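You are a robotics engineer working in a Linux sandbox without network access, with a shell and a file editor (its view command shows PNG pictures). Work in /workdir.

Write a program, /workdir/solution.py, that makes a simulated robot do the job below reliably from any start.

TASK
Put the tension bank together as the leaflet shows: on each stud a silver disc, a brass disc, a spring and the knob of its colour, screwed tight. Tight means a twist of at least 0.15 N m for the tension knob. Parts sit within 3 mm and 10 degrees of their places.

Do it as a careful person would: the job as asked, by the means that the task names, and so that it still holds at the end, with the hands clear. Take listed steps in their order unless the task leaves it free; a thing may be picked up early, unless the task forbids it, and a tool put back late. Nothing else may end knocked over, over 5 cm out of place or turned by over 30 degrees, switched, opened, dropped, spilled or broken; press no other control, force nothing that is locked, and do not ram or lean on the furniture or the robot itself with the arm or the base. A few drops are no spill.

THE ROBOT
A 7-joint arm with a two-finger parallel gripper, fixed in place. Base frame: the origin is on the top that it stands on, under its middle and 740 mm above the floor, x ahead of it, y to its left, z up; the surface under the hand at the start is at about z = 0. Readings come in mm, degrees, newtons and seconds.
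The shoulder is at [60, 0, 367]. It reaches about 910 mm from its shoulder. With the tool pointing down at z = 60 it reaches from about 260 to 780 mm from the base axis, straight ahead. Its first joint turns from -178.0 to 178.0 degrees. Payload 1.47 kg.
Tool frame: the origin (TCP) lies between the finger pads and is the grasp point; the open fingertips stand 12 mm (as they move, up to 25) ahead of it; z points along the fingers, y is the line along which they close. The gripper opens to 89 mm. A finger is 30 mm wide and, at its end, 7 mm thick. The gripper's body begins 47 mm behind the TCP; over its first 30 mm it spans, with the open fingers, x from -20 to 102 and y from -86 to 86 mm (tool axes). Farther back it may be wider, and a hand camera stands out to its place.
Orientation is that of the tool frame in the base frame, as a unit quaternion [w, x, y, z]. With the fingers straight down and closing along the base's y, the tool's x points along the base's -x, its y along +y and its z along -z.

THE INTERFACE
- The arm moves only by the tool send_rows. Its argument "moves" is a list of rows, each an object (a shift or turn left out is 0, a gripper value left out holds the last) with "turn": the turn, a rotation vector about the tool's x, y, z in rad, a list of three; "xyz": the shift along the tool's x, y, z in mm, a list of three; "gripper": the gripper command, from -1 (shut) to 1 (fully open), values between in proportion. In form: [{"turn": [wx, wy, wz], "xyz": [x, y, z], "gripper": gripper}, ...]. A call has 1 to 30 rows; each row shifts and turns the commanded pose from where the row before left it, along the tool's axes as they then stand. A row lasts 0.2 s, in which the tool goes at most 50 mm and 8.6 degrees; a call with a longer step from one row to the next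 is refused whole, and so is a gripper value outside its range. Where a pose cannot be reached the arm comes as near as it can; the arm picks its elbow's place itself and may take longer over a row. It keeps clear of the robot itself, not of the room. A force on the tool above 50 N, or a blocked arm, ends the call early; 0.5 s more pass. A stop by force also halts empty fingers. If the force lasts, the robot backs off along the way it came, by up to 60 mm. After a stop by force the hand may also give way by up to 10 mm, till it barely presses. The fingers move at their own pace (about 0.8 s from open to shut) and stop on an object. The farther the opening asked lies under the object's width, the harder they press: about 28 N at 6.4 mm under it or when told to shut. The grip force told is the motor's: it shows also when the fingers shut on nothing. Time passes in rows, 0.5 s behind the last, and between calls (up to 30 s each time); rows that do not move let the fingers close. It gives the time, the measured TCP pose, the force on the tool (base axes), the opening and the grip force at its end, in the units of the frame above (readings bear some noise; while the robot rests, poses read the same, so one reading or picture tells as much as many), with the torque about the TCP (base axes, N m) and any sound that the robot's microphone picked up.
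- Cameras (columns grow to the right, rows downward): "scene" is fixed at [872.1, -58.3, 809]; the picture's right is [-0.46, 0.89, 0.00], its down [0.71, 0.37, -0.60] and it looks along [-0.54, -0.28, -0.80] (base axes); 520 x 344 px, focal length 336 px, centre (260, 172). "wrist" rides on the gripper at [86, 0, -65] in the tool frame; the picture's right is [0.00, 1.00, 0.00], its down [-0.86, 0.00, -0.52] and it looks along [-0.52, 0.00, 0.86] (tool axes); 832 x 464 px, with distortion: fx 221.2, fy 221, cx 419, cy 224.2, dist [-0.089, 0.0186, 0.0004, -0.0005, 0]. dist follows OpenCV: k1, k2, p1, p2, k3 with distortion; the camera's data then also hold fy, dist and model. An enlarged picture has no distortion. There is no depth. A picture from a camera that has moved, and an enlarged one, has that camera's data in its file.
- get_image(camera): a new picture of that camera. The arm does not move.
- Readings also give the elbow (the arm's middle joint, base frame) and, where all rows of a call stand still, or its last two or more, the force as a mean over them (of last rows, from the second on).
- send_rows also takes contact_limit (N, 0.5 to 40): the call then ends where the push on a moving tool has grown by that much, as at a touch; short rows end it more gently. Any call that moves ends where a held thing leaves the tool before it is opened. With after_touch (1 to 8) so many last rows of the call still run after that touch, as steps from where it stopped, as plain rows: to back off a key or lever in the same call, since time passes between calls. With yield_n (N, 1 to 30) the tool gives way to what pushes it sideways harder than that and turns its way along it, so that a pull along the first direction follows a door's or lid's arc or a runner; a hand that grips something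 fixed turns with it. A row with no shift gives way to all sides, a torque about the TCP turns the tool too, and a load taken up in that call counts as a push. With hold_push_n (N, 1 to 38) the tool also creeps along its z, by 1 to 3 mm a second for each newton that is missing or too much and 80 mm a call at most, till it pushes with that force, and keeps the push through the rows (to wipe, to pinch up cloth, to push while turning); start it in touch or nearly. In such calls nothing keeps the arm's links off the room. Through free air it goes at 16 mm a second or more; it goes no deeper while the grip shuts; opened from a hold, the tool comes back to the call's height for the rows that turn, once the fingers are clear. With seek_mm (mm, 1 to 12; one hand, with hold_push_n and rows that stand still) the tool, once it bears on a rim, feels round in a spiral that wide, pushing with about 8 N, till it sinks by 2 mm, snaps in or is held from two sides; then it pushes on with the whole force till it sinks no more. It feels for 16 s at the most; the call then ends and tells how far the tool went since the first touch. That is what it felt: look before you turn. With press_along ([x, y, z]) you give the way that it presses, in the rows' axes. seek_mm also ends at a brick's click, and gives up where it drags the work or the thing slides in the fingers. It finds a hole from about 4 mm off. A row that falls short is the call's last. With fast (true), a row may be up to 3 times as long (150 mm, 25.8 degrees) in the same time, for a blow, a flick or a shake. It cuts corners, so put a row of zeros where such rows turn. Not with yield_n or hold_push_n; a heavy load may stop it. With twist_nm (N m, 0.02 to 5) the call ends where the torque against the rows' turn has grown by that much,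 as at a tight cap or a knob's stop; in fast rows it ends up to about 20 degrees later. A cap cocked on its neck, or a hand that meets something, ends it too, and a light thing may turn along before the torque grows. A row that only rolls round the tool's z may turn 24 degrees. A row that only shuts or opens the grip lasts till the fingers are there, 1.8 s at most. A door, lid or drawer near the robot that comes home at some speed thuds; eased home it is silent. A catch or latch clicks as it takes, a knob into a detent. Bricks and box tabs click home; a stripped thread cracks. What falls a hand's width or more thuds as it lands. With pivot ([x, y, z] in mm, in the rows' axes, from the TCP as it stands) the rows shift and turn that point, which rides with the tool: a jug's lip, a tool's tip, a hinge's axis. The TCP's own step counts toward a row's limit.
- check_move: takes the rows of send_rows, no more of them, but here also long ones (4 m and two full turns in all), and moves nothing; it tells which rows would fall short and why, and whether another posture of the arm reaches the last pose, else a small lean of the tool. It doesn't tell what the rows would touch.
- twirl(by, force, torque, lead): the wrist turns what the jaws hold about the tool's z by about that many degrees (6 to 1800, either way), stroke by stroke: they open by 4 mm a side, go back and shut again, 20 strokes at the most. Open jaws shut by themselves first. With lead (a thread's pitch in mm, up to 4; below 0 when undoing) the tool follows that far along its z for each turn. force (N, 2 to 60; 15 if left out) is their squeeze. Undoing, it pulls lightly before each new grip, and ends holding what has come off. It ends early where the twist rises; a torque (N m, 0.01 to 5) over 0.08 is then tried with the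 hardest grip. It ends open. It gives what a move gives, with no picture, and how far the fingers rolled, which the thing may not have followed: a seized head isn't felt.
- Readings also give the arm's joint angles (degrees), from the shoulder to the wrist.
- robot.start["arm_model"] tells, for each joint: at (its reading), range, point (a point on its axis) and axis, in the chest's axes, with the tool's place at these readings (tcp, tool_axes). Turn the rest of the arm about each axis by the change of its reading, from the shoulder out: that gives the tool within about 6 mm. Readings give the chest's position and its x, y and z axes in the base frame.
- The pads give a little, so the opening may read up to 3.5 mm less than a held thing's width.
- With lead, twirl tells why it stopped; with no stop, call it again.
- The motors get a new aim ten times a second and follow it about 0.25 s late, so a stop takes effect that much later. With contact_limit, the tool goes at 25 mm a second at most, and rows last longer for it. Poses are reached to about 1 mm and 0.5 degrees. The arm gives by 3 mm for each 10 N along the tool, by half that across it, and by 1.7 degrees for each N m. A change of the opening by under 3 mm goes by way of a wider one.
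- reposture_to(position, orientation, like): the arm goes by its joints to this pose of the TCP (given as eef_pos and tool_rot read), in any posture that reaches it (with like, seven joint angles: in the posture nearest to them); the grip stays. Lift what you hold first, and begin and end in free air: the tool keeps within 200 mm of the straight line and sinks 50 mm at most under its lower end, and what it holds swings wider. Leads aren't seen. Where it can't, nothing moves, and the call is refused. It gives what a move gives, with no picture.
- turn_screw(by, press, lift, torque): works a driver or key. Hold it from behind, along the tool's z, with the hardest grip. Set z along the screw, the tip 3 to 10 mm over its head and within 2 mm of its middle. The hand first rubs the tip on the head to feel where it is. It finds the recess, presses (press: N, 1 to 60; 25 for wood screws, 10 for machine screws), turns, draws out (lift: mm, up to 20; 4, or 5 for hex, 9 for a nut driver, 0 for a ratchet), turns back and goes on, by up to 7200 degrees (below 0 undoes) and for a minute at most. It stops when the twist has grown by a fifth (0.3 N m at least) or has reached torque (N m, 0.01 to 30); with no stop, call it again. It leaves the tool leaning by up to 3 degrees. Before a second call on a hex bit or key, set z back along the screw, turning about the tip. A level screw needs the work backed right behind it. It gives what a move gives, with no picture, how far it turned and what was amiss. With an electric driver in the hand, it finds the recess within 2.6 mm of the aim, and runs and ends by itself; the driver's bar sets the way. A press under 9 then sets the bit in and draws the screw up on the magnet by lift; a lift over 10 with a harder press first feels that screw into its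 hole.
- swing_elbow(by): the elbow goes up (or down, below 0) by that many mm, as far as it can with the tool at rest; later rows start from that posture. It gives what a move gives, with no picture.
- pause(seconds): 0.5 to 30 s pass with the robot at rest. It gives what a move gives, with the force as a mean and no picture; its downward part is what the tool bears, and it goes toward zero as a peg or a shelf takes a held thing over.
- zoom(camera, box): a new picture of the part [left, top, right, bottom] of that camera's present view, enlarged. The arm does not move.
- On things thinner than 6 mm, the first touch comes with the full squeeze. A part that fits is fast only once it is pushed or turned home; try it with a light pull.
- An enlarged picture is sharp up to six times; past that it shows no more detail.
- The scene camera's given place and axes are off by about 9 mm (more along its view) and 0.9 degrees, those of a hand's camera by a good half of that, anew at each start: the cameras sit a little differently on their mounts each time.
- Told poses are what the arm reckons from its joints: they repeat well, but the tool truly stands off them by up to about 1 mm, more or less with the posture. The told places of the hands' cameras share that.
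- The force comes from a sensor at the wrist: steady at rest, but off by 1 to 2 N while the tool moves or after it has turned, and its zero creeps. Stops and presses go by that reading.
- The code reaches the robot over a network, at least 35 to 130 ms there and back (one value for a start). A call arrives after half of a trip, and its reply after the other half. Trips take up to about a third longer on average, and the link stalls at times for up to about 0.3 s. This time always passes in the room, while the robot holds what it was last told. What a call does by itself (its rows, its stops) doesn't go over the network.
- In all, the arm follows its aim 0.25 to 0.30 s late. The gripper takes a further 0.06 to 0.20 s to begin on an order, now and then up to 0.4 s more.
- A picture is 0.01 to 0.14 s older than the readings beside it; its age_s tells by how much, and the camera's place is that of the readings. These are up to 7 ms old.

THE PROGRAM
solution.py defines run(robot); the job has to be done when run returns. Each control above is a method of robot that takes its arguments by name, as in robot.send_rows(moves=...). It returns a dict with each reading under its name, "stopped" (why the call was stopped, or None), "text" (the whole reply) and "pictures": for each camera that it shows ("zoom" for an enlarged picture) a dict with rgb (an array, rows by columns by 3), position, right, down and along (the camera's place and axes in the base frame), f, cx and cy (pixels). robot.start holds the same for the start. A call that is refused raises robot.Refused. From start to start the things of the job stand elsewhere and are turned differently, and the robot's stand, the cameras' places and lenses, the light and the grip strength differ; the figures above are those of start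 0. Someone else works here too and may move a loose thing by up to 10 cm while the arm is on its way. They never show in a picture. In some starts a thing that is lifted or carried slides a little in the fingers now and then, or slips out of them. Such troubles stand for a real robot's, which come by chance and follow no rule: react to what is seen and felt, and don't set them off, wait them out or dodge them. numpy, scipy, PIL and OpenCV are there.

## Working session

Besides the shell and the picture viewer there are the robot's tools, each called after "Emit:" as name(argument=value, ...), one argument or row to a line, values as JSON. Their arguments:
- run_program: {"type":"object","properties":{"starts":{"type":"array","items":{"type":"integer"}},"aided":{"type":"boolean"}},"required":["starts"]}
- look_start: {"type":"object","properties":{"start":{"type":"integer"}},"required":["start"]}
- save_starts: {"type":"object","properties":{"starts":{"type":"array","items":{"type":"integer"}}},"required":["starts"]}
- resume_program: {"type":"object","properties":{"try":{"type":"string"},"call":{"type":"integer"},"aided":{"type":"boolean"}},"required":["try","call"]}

Start 0 reads:
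t: 0.0
eef_pos: [172.0, -460.9, 339.1]
tool_rot: [0.0, 0.0, 1.0, 0.0]
force: [0.0, 0.0, 0.0]
wrist_torque: [0.0, 0.0, 0.0]
gripper_width: 88.8
finger_force: 0.1
joint angles: [-76.4, 0.5, 0.1, 114.4, 0.0, 65.2, 103.6]
elbow: [72.9, -53.0, 659.8]
chest position: [-0.1, 0.1, 367.1]
chest axes: [[1.0, 0.0, 0.0], [0.0, 1.0, 0.0], [0.0, 0.0, 1.0]]
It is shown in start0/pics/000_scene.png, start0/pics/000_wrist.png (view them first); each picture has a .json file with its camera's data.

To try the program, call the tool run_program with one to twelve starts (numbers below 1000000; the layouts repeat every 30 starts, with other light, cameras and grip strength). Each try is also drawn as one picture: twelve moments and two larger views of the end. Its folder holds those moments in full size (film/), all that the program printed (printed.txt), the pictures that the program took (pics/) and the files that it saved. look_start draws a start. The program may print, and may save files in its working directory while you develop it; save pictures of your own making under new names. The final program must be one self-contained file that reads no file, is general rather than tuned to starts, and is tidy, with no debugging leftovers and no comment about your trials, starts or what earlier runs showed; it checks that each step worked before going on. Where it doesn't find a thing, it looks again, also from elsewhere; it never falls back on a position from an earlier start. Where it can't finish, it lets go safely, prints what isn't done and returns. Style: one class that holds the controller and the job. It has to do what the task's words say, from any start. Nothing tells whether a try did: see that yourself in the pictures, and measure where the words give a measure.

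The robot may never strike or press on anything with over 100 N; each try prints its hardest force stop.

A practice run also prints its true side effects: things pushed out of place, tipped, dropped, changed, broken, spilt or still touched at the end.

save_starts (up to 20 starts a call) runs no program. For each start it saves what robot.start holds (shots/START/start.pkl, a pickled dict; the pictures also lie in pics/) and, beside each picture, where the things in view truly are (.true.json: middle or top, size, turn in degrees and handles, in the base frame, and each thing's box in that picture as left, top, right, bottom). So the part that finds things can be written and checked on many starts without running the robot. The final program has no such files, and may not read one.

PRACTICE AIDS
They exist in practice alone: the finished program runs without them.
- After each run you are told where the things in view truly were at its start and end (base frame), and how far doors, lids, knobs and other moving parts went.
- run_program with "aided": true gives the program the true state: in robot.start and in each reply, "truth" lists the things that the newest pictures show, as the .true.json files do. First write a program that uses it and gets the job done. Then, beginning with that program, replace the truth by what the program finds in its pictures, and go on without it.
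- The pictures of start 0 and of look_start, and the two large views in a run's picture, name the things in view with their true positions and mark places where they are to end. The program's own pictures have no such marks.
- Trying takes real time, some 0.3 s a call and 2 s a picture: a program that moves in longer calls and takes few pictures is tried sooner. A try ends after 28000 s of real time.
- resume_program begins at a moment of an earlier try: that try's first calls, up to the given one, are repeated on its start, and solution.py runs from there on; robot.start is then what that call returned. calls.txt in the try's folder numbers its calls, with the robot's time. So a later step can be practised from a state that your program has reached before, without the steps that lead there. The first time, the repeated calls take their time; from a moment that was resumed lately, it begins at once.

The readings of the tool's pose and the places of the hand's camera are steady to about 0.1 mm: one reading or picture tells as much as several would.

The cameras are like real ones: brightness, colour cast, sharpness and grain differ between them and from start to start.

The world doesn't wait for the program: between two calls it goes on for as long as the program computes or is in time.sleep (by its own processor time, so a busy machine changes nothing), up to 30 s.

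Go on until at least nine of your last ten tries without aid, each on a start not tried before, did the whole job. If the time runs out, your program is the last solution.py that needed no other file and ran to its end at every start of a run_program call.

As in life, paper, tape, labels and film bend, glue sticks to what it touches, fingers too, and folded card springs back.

```bash
cd /workdir; ls -laR . | head -50; cat start0/pics/*.json; nproc; free -g; python3 -c "import cv2, numpy, scipy; print(cv2.__version__, numpy.__version__, scipy.__version__)"
```

```text
.:
total 16
drwxr-xr-x  4 agent agent 4096 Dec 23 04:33 .
drwxr-xr-x 22 root  root  4096 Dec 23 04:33 ..
drwxr-xr-x  2 agent agent 4096 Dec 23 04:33 pics
drwxr-xr-x  3 agent agent 4096 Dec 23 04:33 start0

./pics:
total 8
drwxr-xr-x 2 agent agent 4096 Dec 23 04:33 .
drwxr-xr-x 4 agent agent 4096 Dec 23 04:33 ..

./start0:
total 12
drwxr-xr-x 3 agent agent 4096 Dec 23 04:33 .
drwxr-xr-x 4 agent agent 4096 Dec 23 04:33 ..
drwxr-xr-x 2 agent agent 4096 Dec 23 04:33 pics

./start0/pics:
total 760
drwxr-xr-x 2 agent agent   4096 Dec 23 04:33 .
drwxr-xr-x 3 agent agent   4096 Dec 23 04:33 ..
-rw-r--r-- 1 agent agent    195 Jan  1  1970 000_scene.json
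-rw-r--r-- 1 agent agent 280119 Jan  1  1970 000_scene.png
-rw-r--r-- 1 agent agent    267 Jan  1  1970 000_wrist.json
-rw-r--r-- 1 agent agent 477800 Jan  1  1970 000_wrist.png
{"position": [872.1, -58.3, 809.0], "right": [-0.4591, 0.8884, 0.0], "down": [0.7075, 0.3656, -0.6048], "along": [-0.5373, -0.2776, -0.7964], "f": 335.8, "cx": 260.0, "cy": 172.0, "age_s": 0.122}{"position": [85.5, -461.9, 403.2], "right": [-0.0001, 1.0, 0.0], "down": [0.8556, 0.0002, 0.5177], "along": [0.5177, 0.0001, -0.8556], "f": 221.2, "cx": 419.0, "cy": 224.2, "fy": 221.0, "dist": [-0.089, 0.0186, 0.0004, -0.0005, 0], "model": "radial", "age_s": 0.088}2
               total        used        free      shared  buff/cache   available
Mem:               3           0           3           0           0           3
Swap:              0           0           0
4.12.0 2.3.5 1.16.1
```

View /workdir/start0/pics/000_scene.png

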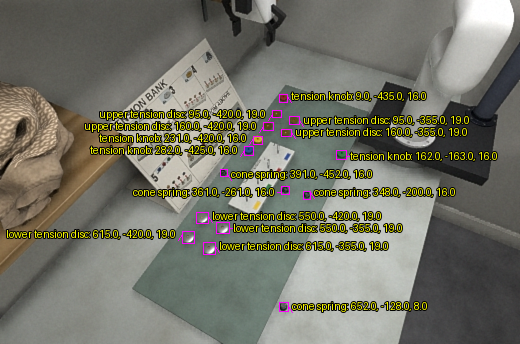

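View /workdir/start0/pics/000_wrist.png

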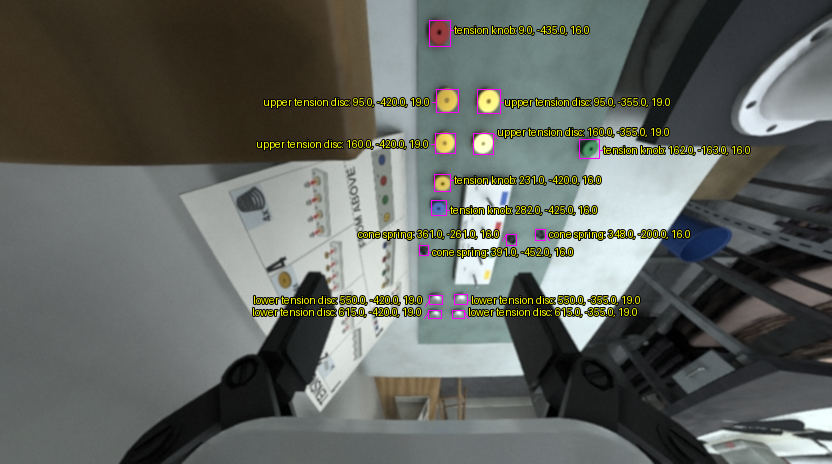

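Emit:
save_starts(
  starts=[0,1,2,3,4,5,6,7,8,9,10,11,12,13,14,15,16,17,18,19],
)

```text
shots/0: start.pkl, pics/000_scene.true.json, pics/000_wrist.true.json
shots/1: start.pkl, pics/000_scene.true.json, pics/000_wrist.true.json
shots/2: start.pkl, pics/000_scene.true.json, pics/000_wrist.true.json
shots/3: start.pkl, pics/000_scene.true.json, pics/000_wrist.true.json
shots/4: start.pkl, pics/000_scene.true.json, pics/000_wrist.true.json
shots/5: start.pkl, pics/000_scene.true.json, pics/000_wrist.true.json
shots/6: start.pkl, pics/000_scene.true.json, pics/000_wrist.true.json
shots/7: start.pkl, pics/000_scene.true.json, pics/000_wrist.true.json
shots/8: start.pkl, pics/000_scene.true.json, pics/000_wrist.true.json
shots/9: start.pkl, pics/000_scene.true.json, pics/000_wrist.true.json
shots/10: start.pkl, pics/000_scene.true.json, pics/000_wrist.true.json
shots/11: start.pkl, pics/000_scene.true.json, pics/000_wrist.true.json
shots/12: start.pkl, pics/000_scene.true.json, pics/000_wrist.true.json
shots/13: start.pkl, pics/000_scene.true.json, pics/000_wrist.true.json
shots/14: start.pkl, pics/000_scene.true.json, pics/000_wrist.true.json
shots/15: start.pkl, pics/000_scene.true.json, pics/000_wrist.true.json
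shots/16: start.pkl, pics/000_scene.true.json, pics/000_wrist.true.json
shots/17: start.pkl, pics/000_scene.true.json, pics/000_wrist.true.json
shots/18: start.pkl, pics/000_scene.true.json, pics/000_wrist.true.json
shots/19: start.pkl, pics/000_scene.true.json, pics/000_wrist.true.json
```

Emit:
look_start(
  start=1,
)

```text
t: 0.0
eef_pos: [462.1, 14.4, 288.8]
tool_rot: [-0.001, 0.002, 1.0, 0.0]
force: [0.0, 0.0, 0.0]
wrist_torque: [0.0, 0.0, 0.0]
gripper_width: 88.8
finger_force: 0.1
joint angles: [75.4, -28.5, -67.1, 132.9, -29.7, 62.6, -154.0]
elbow: [75.9, -129.8, 633.8]
chest position: [0.1, -0.1, 367.0]
chest axes: [[1.0, 0.0, 0.0], [0.0, 1.0, 0.0], [0.0, 0.0, 1.0]]
pictures: runs/002_start1/pics/000_scene.png, runs/002_start1/pics/000_wrist.png
```

View /workdir/runs/002_start1/pics/000_scene.png

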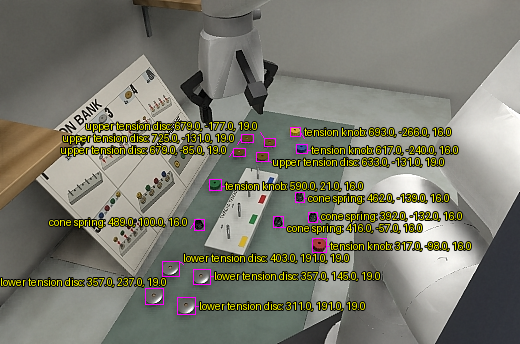

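View /workdir/runs/002_start1/pics/000_wrist.png

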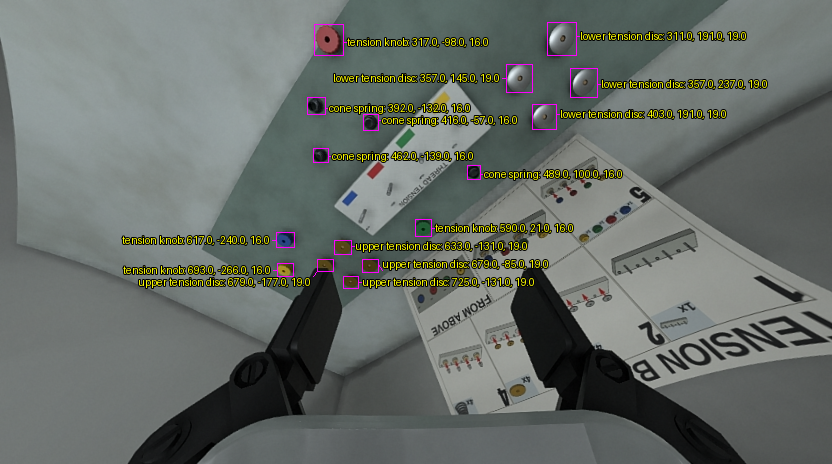

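```bash
cd /workdir; ls -R shots/0; cat shots/0/pics/000_scene.true.json; echo; python3 -c "
import pickle
d=pickle.load(open('shots/0/start.pkl','rb'))
for k,v in d.items():
    if k=='pictures':
        for c,p in v.items(): print(c,{a:(b if a!='rgb' else b.shape) for a,b in p.items()})
    else: print(k,':',v)
"
```

```text
shots/0:
pics
start.pkl

shots/0/pics:
000_scene.json
000_scene.png
000_scene.true.json
000_wrist.json
000_wrist.png
000_wrist.true.json
{"time_s": 0.0, "things": [{"name": "lower tension disc", "centre": [550.0, -420.0, 19.0], "size": [32.0, 32.0, 5.0], "yaw": -180.0, "tilt": 0, "foot_top_z": [16.0, 21.0], "box": [196, 212, 208, 223]}, {"name": "upper tension disc", "centre": [160.0, -420.0, 19.0], "size": [32.0, 32.0, 5.0], "yaw": -180.0, "tilt": 0, "foot_top_z": [16.0, 21.0], "box": [263, 122, 273, 130]}, {"name": "cone spring", "centre": [361.0, -261.0, 16.0], "size": [22.0, 22.0, 16.0], "yaw": 66.0, "tilt": 0, "foot_top_z": [8.0, 24.0], "box": [281, 186, 289, 194]}, {"name": "lower tension disc", "centre": [615.0, -420.0, 19.0], "size": [32.0, 32.0, 5.0], "yaw": -180.0, "tilt": 0, "foot_top_z": [16.0, 21.0], "box": [182, 231, 194, 243]}, {"name": "upper tension disc", "centre": [95.0, -420.0, 19.0], "size": [32.0, 32.0, 5.0], "yaw": -180.0, "tilt": 0, "foot_top_z": [16.0, 21.0], "box": [272, 110, 281, 117]}, {"name": "cone spring", "centre": [391.0, -452.0, 16.0], "size": [22.0, 22.0, 16.0], "yaw": -107.0, "tilt": 0, "foot_top_z": [8.0, 24.0], "box": [220, 169, 227, 176]}, {"name": "lower tension disc", "centre": [550.0, -355.0, 19.0], "size": [32.0, 32.0, 5.0], "yaw": -180.0, "tilt": 0, "foot_top_z": [16.0, 21.0], "box": [216, 222, 229, 233]}, {"name": "upper tension disc", "centre": [160.0, -355.0, 19.0], "size": [32.0, 32.0, 5.0], "yaw": -180.0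, "tilt": 0, "foot_top_z": [16.0, 21.0], "box": [281, 129, 291, 136]}, {"name": "cone spring", "centre": [348.0, -200.0, 16.0], "size": [22.0, 22.0, 16.0], "yaw": -58.0, "tilt": 0, "foot_top_z": [8.0, 24.0], "box": [303, 191, 310, 199]}, {"name": "lower tension disc", "centre": [615.0, -355.0, 19.0], "size": [32.0, 32.0, 5.0], "yaw": -180.0, "tilt": 0, "foot_top_z": [16.0, 21.0], "box": [203, 242, 215, 254]}, {"name": "upper tension disc", "centre": [95.0, -355.0, 19.0], "size": [32.0, 32.0, 5.0], "yaw": -180.0, "tilt": 0, "foot_top_z": [16.0, 21.0], "box": [289, 116, 299, 124]}, {"name": "cone spring", "centre": [652.0, -128.0, 8.0], "size": [22.0, 22.0, 16.0], "yaw": -55.0, "tilt": 0, "foot_top_z": [0.0, 16.0], "box": [279, 302, 288, 311]}, {"name": "tension knob", "centre": [231.0, -420.0, 16.0], "size": [28.0, 28.0, 16.0], "yaw": 140.0, "tilt": 0, "foot_top_z": [8.0, 24.0], "box": [253, 136, 262, 144]}, {"name": "tension knob", "centre": [162.0, -163.0, 16.0], "size": [28.0, 28.0, 16.0], "yaw": 163.0, "tilt": 0, "foot_top_z": [8.0, 24.0], "box": [336, 150, 346, 159]}, {"name": "tension knob", "centre": [9.0, -435.0, 16.0], "size": [28.0, 28.0, 16.0], "yaw": -42.0, "tilt": 0, "foot_top_z": [8.0, 24.0], "box": [279, 94, 287, 102]}, {"name": "tension knob", "centre": [282.0, -425.0, 16.0], "size": [28.0, 28.0, 16.0], "yaw": -114.0, "tilt": 0, "foot_top_z": [8.0, 24.0], "box": [244, 146, 253, 155]}]}
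stopped : None
text : t: 0.0
eef_pos: [172.0, -460.9, 339.1]
tool_rot: [0.0, 0.0, 1.0, 0.0]
force: [0.0, 0.0, 0.0]
wrist_torque: [0.0, 0.0, 0.0]
gripper_width: 88.8
finger_force: 0.1
joint angles: [-76.4, 0.5, 0.1, 114.4, 0.0, 65.2, 103.6]
elbow: [72.9, -53.0, 659.8]
chest position: [-0.1, 0.1, 367.1]
chest axes: [[1.0, 0.0, 0.0], [0.0, 1.0, 0.0], [0.0, 0.0, 1.0]]
t : 0.0
eef_pos : [172.0, -460.9, 339.1]
tool_rot : [0.0, 0.0, 1.0, 0.0]
force : [0.0, 0.0, 0.0]
wrist_torque : [0.0, 0.0, 0.0]
gripper_width : 88.8
finger_force : 0.1
joint angles : [-76.4, 0.5, 0.1, 114.4, 0.0, 65.2, 103.6]
elbow : [72.9, -53.0, 659.8]
chest position : [-0.1, 0.1, 367.1]
chest axes : [[1.0, 0.0, 0.0], [0.0, 1.0, 0.0], [0.0, 0.0, 1.0]]
scene {'position': array([872.1, -58.3, 809. ]), 'right': array([-0.4591,  0.8884,  0.    ]), 'down': array([ 0.7075,  0.3656, -0.6048]), 'along': array([-0.5373, -0.2776, -0.7964]), 'f': 335.8, 'cx': 260.0, 'cy': 172.0, 'age_s': 0.122, 'rgb': (344, 520, 3)}
wrist {'position': array([  85.5, -461.9,  403.2]), 'right': array([-1.e-04,  1.e+00,  0.e+00]), 'down': array([8.556e-01, 2.000e-04, 5.177e-01]), 'along': array([ 5.177e-01,  1.000e-04, -8.556e-01]), 'f': 221.2, 'cx': 419.0, 'cy': 224.2, 'fy': 221.0, 'dist': array([-0.089 ,  0.0186,  0.0004, -0.0005,  0.    ]), 'model': 'radial', 'age_s': 0.088, 'rgb': (464, 832, 3)}
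arm_model : {'at': [-76.44, 0.48, 0.1, 114.37, 0.01, 65.16, 103.65], 'range': [[-175.0, 175.0], [-116.0, 118.0], [-175.0, 175.0], [-3.0, 181.0], [-175.0, 175.0], [-95.0, 178.0], [-175.0, 175.0]], 'point': [[60.0, 0.0, 0.0], [60.0, 0.0, 0.0], [60.6, -2.4, 293.0], [73.0, -53.4, 292.6], [154.1, -387.0, 219.0], [154.1, -387.0, 219.0], [172.0, -460.9, 121.9]], 'axis': [[0.0, 0.0, 1.0], [0.9721, 0.2345, 0.0], [0.002, -0.0082, 1.0], [0.9717, 0.2362, 0.0], [0.2143, -0.8817, -0.4203], [0.9717, 0.2361, 0.0001], [0.0001, 0.0003, -1.0]], 'slides': [False, False, False, False, False, False, False], 'tcp': [172.0, -460.8, -27.9], 'tool_axes': [[-1.0, -0.0001, -0.0001], [-0.0001, 1.0, 0.0003], [0.0001, 0.0003, -1.0]]}
```

Emit:
save_starts(
  starts=[20,21,22,23,24,25,26,27,28,29],
)

```text
shots/20: start.pkl, pics/000_scene.true.json, pics/000_wrist.true.json
shots/21: start.pkl, pics/000_scene.true.json, pics/000_wrist.true.json
shots/22: start.pkl, pics/000_scene.true.json, pics/000_wrist.true.json
shots/23: start.pkl, pics/000_scene.true.json, pics/000_wrist.true.json
shots/24: start.pkl, pics/000_scene.true.json, pics/000_wrist.true.json
shots/25: start.pkl, pics/000_scene.true.json, pics/000_wrist.true.json
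shots/26: start.pkl, pics/000_scene.true.json, pics/000_wrist.true.json
shots/27: start.pkl, pics/000_scene.true.json, pics/000_wrist.true.json
shots/28: start.pkl, pics/000_scene.true.json, pics/000_wrist.true.json
shots/29: start.pkl, pics/000_scene.true.json, pics/000_wrist.true.json
```

```bash
cd /workdir; mkdir -p dev; cat > dev/mont.py <<'E'
import pickle, json, numpy as np
from PIL import Image, ImageDraw
for k in range(3):
    W=Image.new('RGB',(520*3,344*4))
    for i in range(10):
        s=k*10+i
        d=pickle.load(open(f'shots/{s}/start.pkl','rb'))
        im=Image.fromarray(d['pictures']['scene']['rgb'])
        ImageDraw.Draw(im).text((5,5),str(s),fill=(255,255,0))
        W.paste(im,((i%3)*520,(i//3)*344))
    W.save(f'dev/scene{k}.png')
for s in range(30):
    d=pickle.load(open(f'shots/{s}/start.pkl','rb'))
    T={}
    for c in ('scene','wrist'):
        for t in json.load(open(f'shots/{s}/pics/000_{c}.true.json'))['things']:
            T[(t['name'],tuple(t['centre']))]=t
    print(s,d['eef_pos'],d['tool_rot'],d['joint angles'],'cam',d['pictures']['scene']['position'],d['pictures']['scene']['rgb'].shape,d['pictures']['wrist']['rgb'].shape, d['pictures']['wrist']['f'])
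    for n in sorted(set(k[0] for k in T)):
        print('    ',n,[ (tuple(int(x) for x in t['centre']),t['tilt']) if t['tilt'] else tuple(int(x) for x in t['centre']) for k,t in T.items() if k[0]==n])
E
python3 dev/mont.py
```

```text
0 [172.0, -460.9, 339.1] [0.0, 0.0, 1.0, 0.0] [-76.4, 0.5, 0.1, 114.4, 0.0, 65.2, 103.6] cam [872.1 -58.3 809. ] (344, 520, 3) (464, 832, 3) 221.2
     cone spring [(361, -261, 16), (391, -452, 16), (348, -200, 16), (652, -128, 8)]
     lower tension disc [(550, -420, 19), (615, -420, 19), (550, -355, 19), (615, -355, 19)]
     tension knob [(231, -420, 16), (162, -163, 16), (9, -435, 16), (282, -425, 16)]
     upper tension disc [(160, -420, 19), (95, -420, 19), (160, -355, 19), (95, -355, 19)]
1 [462.1, 14.4, 288.8] [-0.001, 0.002, 1.0, 0.0] [75.4, -28.5, -67.1, 132.9, -29.7, 62.6, -154.0] cam [-109.6  246.9  679.7] (344, 520, 3) (464, 832, 3) 221.2
     cone spring [(462, -139, 16), (392, -132, 16), (416, -57, 16), (489, 100, 16)]
     lower tension disc [(403, 191, 19), (357, 237, 19), (357, 145, 19), (311, 191, 19)]
     tension knob [(693, -266, 16), (590, 21, 16), (317, -98, 16), (617, -240, 16)]
     upper tension disc [(679, -85, 19), (725, -131, 19), (633, -131, 19), (679, -177, 19)]
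2 [439.6, -142.6, 352.1] [-0.002, -0.001, 1.0, 0.0] [-105.7, -46.8, 65.4, 123.3, 41.7, 83.1, 124.1] cam [-200.9  366.6  524.6] (344, 520, 3) (464, 832, 3) 221.2
     cone spring [((223, -42, 8), 101), (409, 284, 8), (432, -117, 16), (218, 160, 16)]
     lower tension disc [(403, 191, 19), (357, 237, 19), (357, 145, 19), (311, 191, 19)]
     tension knob [(653, -287, 16), (634, -29, 16), (450, -238, 16), (583, -327, 16)]
     upper tension disc [(679, -85, 19), (725, -131, 19), (633, -131, 19), (679, -177, 19)]
3 [47.8, 394.4, 335.6] [0.0, 0.001, 1.0, 0.0] [85.6, -14.7, 5.7, 130.7, 1.6, 63.9, -89.5] cam [1004.8 -232.2 1176.8] (344, 520, 3) (464, 832, 3) 221.2
     cone spring [(174, 403, 16), (251, 209, 16), (432, 166, 16), (485, 427, 16)]
     lower tension disc [(300, 420, 19), (235, 420, 19), (300, 355, 19), (235, 355, 19)]
     tension knob [(491, 227, 16), (801, 173, 16), (584, 148, 16), (582, 422, 16)]
     upper tension disc [(690, 420, 19), (755, 420, 19), (690, 355, 19), (755, 355, 19)]
4 [461.7, 19.9, 271.2] [-0.001, 0.0, 1.0, 0.0] [82.4, -34.0, -72.7, 133.9, -36.8, 63.0, -148.2] cam [819.  141.  744.6] (344, 520, 3) (464, 832, 3) 221.2
     cone spring [(572, -155, 16), (442, -404, 16), (426, -192, 16), (337, -163, 16)]
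     lower tension disc [(550, -420, 19), (615, -420, 19), (550, -355, 19), (615, -355, 19)]
     tension knob [(24, -393, 16), (22, -245, 16), (278, -194, 16), (30, -300, 16)]
     upper tension disc [(160, -420, 19), (95, -420, 19), (160, -355, 19), (95, -355, 19)]
5 [116.5, 418.0, 256.3] [0.0, 0.0, 1.0, 0.0] [76.6, -3.8, 5.6, 133.6, 0.5, 50.2, -98.1] cam [ 836.1 -205.3  832. ] (344, 520, 3) (464, 832, 3) 221.2
     cone spring [(107, 270, 16), (28, 444, 16), ((409, 136, 12), 32), (288, 449, 16)]
     lower tension disc [(150, 420, 19), (85, 420, 19), (150, 355, 19), (85, 355, 19)]
     tension knob [(326, 205, 16), (553, 274, 16), (704, 225, 16), (690, 461, 16)]
     upper tension disc [(540, 420, 19), (605, 420, 19), (540, 355, 19), (605, 355, 19)]
6 [385.9, -244.4, 339.4] [0.0, 0.001, 1.0, 0.0] [-48.3, -12.5, 10.7, 127.9, 2.5, 64.4, 141.1] cam [ 429.3 -797.2  653. ] (344, 520, 3) (464, 832, 3) 221.2
     cone spring [(439, -74, 16), (454, -126, 16), (320, 301, 16), (193, 182, 16)]
     lower tension disc [(403, 191, 19), (357, 237, 19), (357, 145, 19), (311, 191, 19)]
     tension knob [(689, -292, 16), (598, -338, 16), (585, 52, 16), (555, -209, 16)]
     upper tension disc [(679, -85, 19), (725, -131, 19), (633, -131, 19), (679, -177, 19)]
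7 [437.3, -151.4, 306.2] [0.0, 0.0, 1.0, 0.0] [-53.0, -12.3, 29.6, 131.8, 7.0, 59.1, 152.4] cam [-113.5  -95.7  891. ] (344, 520, 3) (464, 832, 3) 221.2
     cone spring [(336, -433, 16), (496, -420, 16), (683, -364, 16), (417, -151, 16)]
     lower tension disc [(550, -420, 19), (615, -420, 19), (550, -355, 19), (615, -355, 19)]
     tension knob [(42, -484, 8), (291, -423, 16), (382, -248, 16), (134, -187, 16)]
     upper tension disc [(160, -420, 19), (95, -420, 19), (160, -355, 19), (95, -355, 19)]
8 [433.3, 312.3, 317.0] [0.0, 0.0, 1.0, 0.0] [33.4, 3.8, 6.7, 114.2, -0.5, 62.0, -139.7] cam [ 402.2 -639.4  703.3] (344, 520, 3) (464, 832, 3) 221.2
     cone spring [(433, 178, 16), (304, 240, 16), (486, 226, 16)]
     lower tension disc [(250, 420, 19), (250, 355, 19)]
     tension bank [(445, 335, 38)]
     tension bank board [(445, 305, 10)]
     tension bank leaflet [(427, 590, 133)]
     tension knob [(667, 286, 16), (755, 210, 16), (546, 204, 16), (499, 422, 16)]
     upper tension disc [(640, 420, 19), (705, 420, 19), (640, 355, 19), (705, 355, 19)]
9 [375.6, 109.4, 258.3] [-0.003, 0.004, 1.0, 0.0] [68.8, -31.1, -47.9, 148.6, -27.0, 56.9, -138.6] cam [ 617.4   19.7 1052.2] (344, 520, 3) (464, 832, 3) 221.2
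     cone spring [(279, 243, 16), ((76, 474, 12), 29), (59, 301, 16), (269, 126, 8)]
     lower tension disc [(200, 420, 19), (135, 420, 19), (200, 355, 19), (135, 355, 19)]
     tension knob [(462, 157, 16), (390, 248, 16), (732, 451, 16), (349, 173, 16)]
     upper tension disc [(590, 420, 19), (655, 420, 19), (590, 355, 19), (655, 355, 19)]
10 [318.4, -227.9, 264.1] [0.0, 0.0, 1.0, 0.0] [-48.2, -19.8, 6.6, 147.6, 2.8, 52.0, 136.3] cam [532.1 606.9 782.9] (344, 520, 3) (464, 832, 3) 221.2
     cone spring [(460, 146, 16), (263, 113, 8), (398, 151, 16), (502, 324, 8)]
     lower tension disc [(686, 92, 19), (732, 138, 19), (640, 138, 19), (686, 184, 19)]
     tension knob [(436, -375, 8), (198, -171, 16), (453, 84, 16), (287, -45, 16)]
     upper tension disc [(410, -184, 19), (364, -230, 19), (364, -138, 19), (318, -184, 19)]
11 [457.8, 69.0, 354.8] [0.0, 0.0, 1.0, 0.0] [91.8, -43.1, -64.1, 123.9, -38.6, 80.8, -137.4] cam [-38.2  88.6 853.9] (344, 520, 3) (464, 832, 3) 221.2
     cone spring [(399, 127, 8), (376, 415, 16), (138, 478, 8), (212, 275, 16)]
     lower tension disc [(250, 420, 19), (185, 420, 19), (250, 355, 19), (185, 355, 19)]
     tension knob [(491, 438, 16), (482, 232, 16), (733, 285, 16), (568, 444, 16)]
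     upper tension disc [(640, 420, 19), (705, 420, 19), (640, 355, 19), (705, 355, 19)]
12 [159.9, 351.3, 299.2] [0.0, -0.002, 1.0, 0.0] [67.1, -18.4, 6.6, 140.3, 2.4, 58.1, -108.0] cam [-298.6 1038.4  877.6] (344, 520, 3) (464, 832, 3) 221.2
     cone spring [(229, 147, 16), (150, 439, 16), (306, 483, 16), (443, 576, 16)]
     lower tension disc [(420, 450, 19), (420, 515, 19), (355, 450, 19), (355, 515, 19)]
     tension knob [(443, 241, 16), (227, 384, 16), (418, -88, 16), (366, -102, 16)]
     upper tension disc [(420, 60, 19), (420, -5, 19), (355, 60, 19), (355, -5, 19)]
13 [443.9, 129.7, 298.5] [0.001, 0.0, 1.0, 0.0] [93.3, -30.1, -67.1, 131.4, -30.8, 64.7, -136.5] cam [ 931.4 -176.   631.3] (344, 520, 3) (464, 832, 3) 221.2
     cone spring [(195, 290, 16), (270, 179, 16), (524, 186, 16), (123, 455, 16)]
     lower tension disc [(250, 420, 19), (185, 420, 19), (250, 355, 19), (185, 355, 19)]
     tension knob [(574, 419, 16), (355, 251, 16), (414, 175, 16), (529, 455, 16)]
     upper tension disc [(640, 420, 19), (705, 420, 19), (640, 355, 19), (705, 355, 19)]
14 [393.8, 130.3, 360.1] [0.0, 0.0, 1.0, 0.001] [71.3, -31.9, -41.5, 132.9, -21.4, 73.2, -139.2] cam [ 669.8 -753.2  695.5] (344, 520, 3) (464, 832, 3) 221.2
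     cone spring [(622, -43, 16), (263, -48, 16), ((435, -255, 8), 101), (358, 48, 16)]
     lower tension disc [(474, 120, 19), (428, 166, 19), (428, 74, 19), (382, 120, 19)]
     tension knob [(850, -171, 8), (613, -435, 8), (585, -240, 16), (341, -103, 16)]
     upper tension disc [(750, -156, 19), (795, -202, 19), (704, -202, 19), (750, -247, 19)]
15 [91.1, 380.3, 318.8] [0.001, -0.001, 1.0, -0.001] [78.2, -16.3, 6.7, 135.0, 2.0, 61.3, -96.5] cam [ 981.2 -271.9  687.8] (344, 520, 3) (464, 832, 3) 221.2
     cone spring [(134, 444, 16), (326, 452, 16), (362, 133, 8), (135, 480, 8)]
     lower tension disc [(250, 420, 19), (185, 420, 19), (250, 355, 19), (185, 355, 19)]
     tension knob [(660, 106, 8), (568, 151, 16), (524, 213, 16), (689, 272, 16)]
     upper tension disc [(640, 420, 19), (705, 420, 19), (640, 355, 19), (705, 355, 19)]
16 [443.5, 250.5, 336.4] [0.0, 0.0, 1.0, 0.0] [27.6, -2.5, 5.6, 118.2, 0.2, 64.2, -147.0] cam [1038.6 -255.6  747.2] (344, 520, 3) (464, 832, 3) 221.2
     cone spring [(217, 281, 16), (440, 97, 16), (506, 11, 8), (489, 140, 16)]
     lower tension disc [(350, 320, 19), (285, 320, 19), (350, 255, 19), (285, 255, 19)]
     tension knob [(531, 97, 16), (540, 321, 16), (621, 357, 16), (670, -91, 8)]
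     upper tension disc [(740, 320, 19), (805, 320, 19), (740, 255, 19), (805, 255, 19)]
17 [237.9, 335.4, 258.7] [0.0, 0.0, 1.0, 0.0] [55.3, -12.0, 6.7, 141.7, 1.8, 50.3, -119.3] cam [891.6 -79.6 808. ] (344, 520, 3) (464, 832, 3) 221.2
     cone spring [(56, 363, 16), (408, 207, 16), (230, 246, 16), (319, 407, 16)]
     lower tension disc [(200, 420, 19), (135, 420, 19), (200, 355, 19), (135, 355, 19)]
     tension knob [(711, 281, 16), (707, 442, 16), (434, 256, 16), (632, 190, 16)]
     upper tension disc [(590, 420, 19), (655, 420, 19), (590, 355, 19), (655, 355, 19)]
18 [260.7, 264.1, 271.7] [0.0, 0.0, 1.0, 0.0] [45.5, -23.4, 7.0, 149.2, 3.4, 54.0, -130.0] cam [607.7 560.2 895.4] (344, 520, 3) (464, 832, 3) 221.2
     cone spring [(660, 36, 16), (850, 79, 8), (365, 98, 16), ((418, 227, 12), 26)]
     lower tension disc [(686, 92, 19), (732, 138, 19), (640, 138, 19), (686, 184, 19)]
     tension knob [(413, 69, 16), (433, 177, 16), (329, -313, 16), (532, -89, 16)]
     upper tension disc [(410, -184, 19), (364, -230, 19), (364, -138, 19), (318, -184, 19)]
19 [417.5, 200.3, 346.2] [0.0, 0.001, 1.0, 0.0] [61.4, -14.0, -29.7, 126.5, -7.5, 66.0, -144.4] cam [869.  -35.2 860.8] (344, 520, 3) (464, 832, 3) 221.2
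     cone spring [(510, 225, 16), (290, 156, 16), (260, 233, 16)]
     lower tension disc [(200, 420, 19), (200, 355, 19), (135, 355, 19)]
     tension bank [(395, 335, 38)]
     tension bank board [(395, 305, 10)]
     tension knob [(369, 258, 16), (355, 180, 16), (692, 127, 8), (689, 536, 8)]
     upper tension disc [(590, 420, 19), (655, 420, 19), (590, 355, 19), (655, 355, 19)]
20 [416.6, 256.2, 355.9] [0.001, 0.0, 1.0, 0.0] [33.6, -6.9, 2.1, 119.7, 0.2, 67.1, -144.5] cam [ 837.6 -213.8  841.1] (344, 520, 3) (464, 832, 3) 221.2
     cone spring [(133, 331, 16), (347, 454, 16), (453, 422, 16), (402, 451, 16)]
     lower tension disc [(250, 420, 19), (185, 420, 19), (250, 355, 19), (185, 355, 19)]
     tension knob [(457, 125, 8), (587, 454, 16), (395, 208, 16), (797, 236, 16)]
     upper tension disc [(640, 420, 19), (705, 420, 19), (640, 355, 19), (705, 355, 19)]
21 [204.3, 415.8, 285.0] [-0.001, -0.001, 1.0, -0.001] [64.7, -2.8, 6.1, 127.3, 0.4, 55.6, -109.5] cam [ 864.6 -196.3  741.9] (344, 520, 3) (464, 832, 3) 221.2
     cone spring [(484, 448, 16), (113, 404, 16), (513, 132, 8), (469, 146, 16)]
     lower tension disc [(250, 420, 19), (185, 420, 19), (250, 355, 19), (185, 355, 19)]
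     tension knob [(678, 292, 16), (654, 188, 16), (753, 397, 16), (390, 421, 16)]
     upper tension disc [(640, 420, 19), (705, 420, 19), (640, 355, 19), (705, 355, 19)]
22 [462.7, 7.7, 262.5] [0.0, 0.0, 1.0, 0.0] [84.1, -38.5, -75.4, 134.0, -41.9, 64.5, -146.3] cam [ 618.2 -636.6  784.9] (344, 520, 3) (464, 832, 3) 221.2
     cone spring [(591, 49, 16), (359, -92, 16), (261, 233, 16), (190, -10, 8)]
     lower tension disc [(403, 191, 19), (357, 237, 19), (357, 145, 19), (311, 191, 19)]
     tension knob [(791, -178, 16), (617, -176, 16), (629, -318, 16), (482, -301, 8)]
     upper tension disc [(679, -85, 19), (725, -131, 19), (633, -131, 19), (679, -177, 19)]
23 [487.0, -219.4, 256.3] [0.0, 0.0, 1.0, 0.0] [-24.6, 6.6, -2.7, 121.2, 0.4, 52.1, 152.5] cam [ 691.1 -648.6  821.3] (344, 520, 3) (464, 832, 3) 221.2
     cone spring [(191, -8, 8), ((249, -59, 12), 27), (513, 105, 16), (433, 250, 8)]
     lower tension disc [(438, 156, 19), (392, 202, 19), (392, 110, 19), (346, 156, 19)]
     tension knob [(564, 40, 16), (319, -88, 16), (631, -44, 16), (730, -337, 16)]
     upper tension disc [(714, -120, 19), (760, -166, 19), (668, -166, 19), (714, -212, 19)]
24 [382.3, -5.5, 360.3] [0.0, 0.0, 1.0, 0.001] [72.6, -58.8, -50.7, 135.9, -41.4, 90.3, -140.1] cam [ 958.7 -140.8  830.7] (344, 520, 3) (464, 832, 3) 221.2
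     cone spring [(391, 444, 16), (229, 463, 16), (524, 70, 8), (444, 450, 16)]
     lower tension disc [(300, 420, 19), (235, 420, 19), (300, 355, 19), (235, 355, 19)]
     tension knob [(739, 130, 8), (708, 177, 16), (527, 219, 16), (466, 185, 16)]
     upper tension disc [(690, 420, 19), (755, 420, 19), (690, 355, 19), (755, 355, 19)]
25 [268.9, 261.0, 301.2] [0.0, 0.0, 1.0, 0.0] [44.9, -25.1, 6.0, 145.4, 2.9, 59.7, -131.2] cam [ 912.4 -193.   650.3] (344, 520, 3) (464, 832, 3) 221.2
     cone spring [(265, 193, 16), (36, 357, 16), (392, 148, 16), (77, 268, 16)]
     lower tension disc [(200, 420, 19), (135, 420, 19), (200, 355, 19), (135, 355, 19)]
     tension knob [(718, 304, 16), (321, 230, 16), ((593, 135, 11), 33), (490, 208, 16)]
     upper tension disc [(590, 420, 19), (655, 420, 19), (590, 355, 19), (655, 355, 19)]
26 [10.7, 389.3, 270.1] [0.0, -0.001, 1.0, -0.001] [91.4, -10.6, 5.6, 138.1, 1.3, 52.5, -83.9] cam [-103.4 1045.8 1043.5] (344, 520, 3) (464, 832, 3) 221.2
     cone spring [(146, 250, 16), (256, 292, 16), (154, 393, 16), (207, 337, 16)]
     lower tension disc [(420, 550, 19), (420, 615, 19), (355, 550, 19), (355, 615, 19)]
     tension knob [(577, 109, 8), (261, 445, 16), (351, 18, 16), (445, 218, 16)]
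     upper tension disc [(420, 160, 19), (420, 95, 19), (355, 160, 19), (355, 95, 19)]
27 [398.9, -326.7, 345.3] [0.001, 0.0, 1.0, -0.001] [-44.0, -0.5, 0.1, 114.5, 0.0, 65.9, 136.1] cam [ 644.  -593.4  881.4] (344, 520, 3) (464, 832, 3) 221.2
     cone spring [(451, -107, 16), (547, 45, 16), (398, 284, 8), (335, 38, 16)]
     lower tension disc [(403, 191, 19), (357, 237, 19), (357, 145, 19), (311, 191, 19)]
     tension knob [(512, -185, 16), (513, -267, 16), (583, -168, 16), (761, -219, 16)]
     upper tension disc [(679, -85, 19), (725, -131, 19), (633, -131, 19), (679, -177, 19)]
28 [-21.1, 319.5, 286.2] [0.0, 0.001, 1.0, 0.0] [97.0, -25.0, 6.8, 147.9, 3.4, 57.0, -78.6] cam [ 825.3 -176.6  764.3] (344, 520, 3) (464, 832, 3) 221.2
     cone spring [(332, 128, 8), (274, 263, 16), (445, 187, 16), (261, 178, 16)]
     lower tension disc [(200, 420, 19), (135, 420, 19), (200, 355, 19), (135, 355, 19)]
     tension knob [(501, 434, 16), (745, 213, 16), (413, 258, 16), (354, 261, 16)]
     upper tension disc [(590, 420, 19), (655, 420, 19), (590, 355, 19), (655, 355, 19)]
29 [72.7, 379.9, 270.2] [0.0, 0.001, 1.0, 0.0] [81.9, -13.1, 6.0, 140.5, 1.7, 52.4, -93.2] cam [ 922.8 -196.4  795.7] (344, 520, 3) (464, 832, 3) 221.2
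     cone spring [(62, 300, 16), (266, 263, 16), (167, 309, 16), (255, 170, 16)]
     lower tension disc [(200, 420, 19), (135, 420, 19), (200, 355, 19), (135, 355, 19)]
     tension knob [(351, 176, 16), (567, 170, 16), ((707, 487, 14), 90), (751, 233, 16)]
     upper tension disc [(590, 420, 19), (655, 420, 19), (590, 355, 19), (655, 355, 19)]
```

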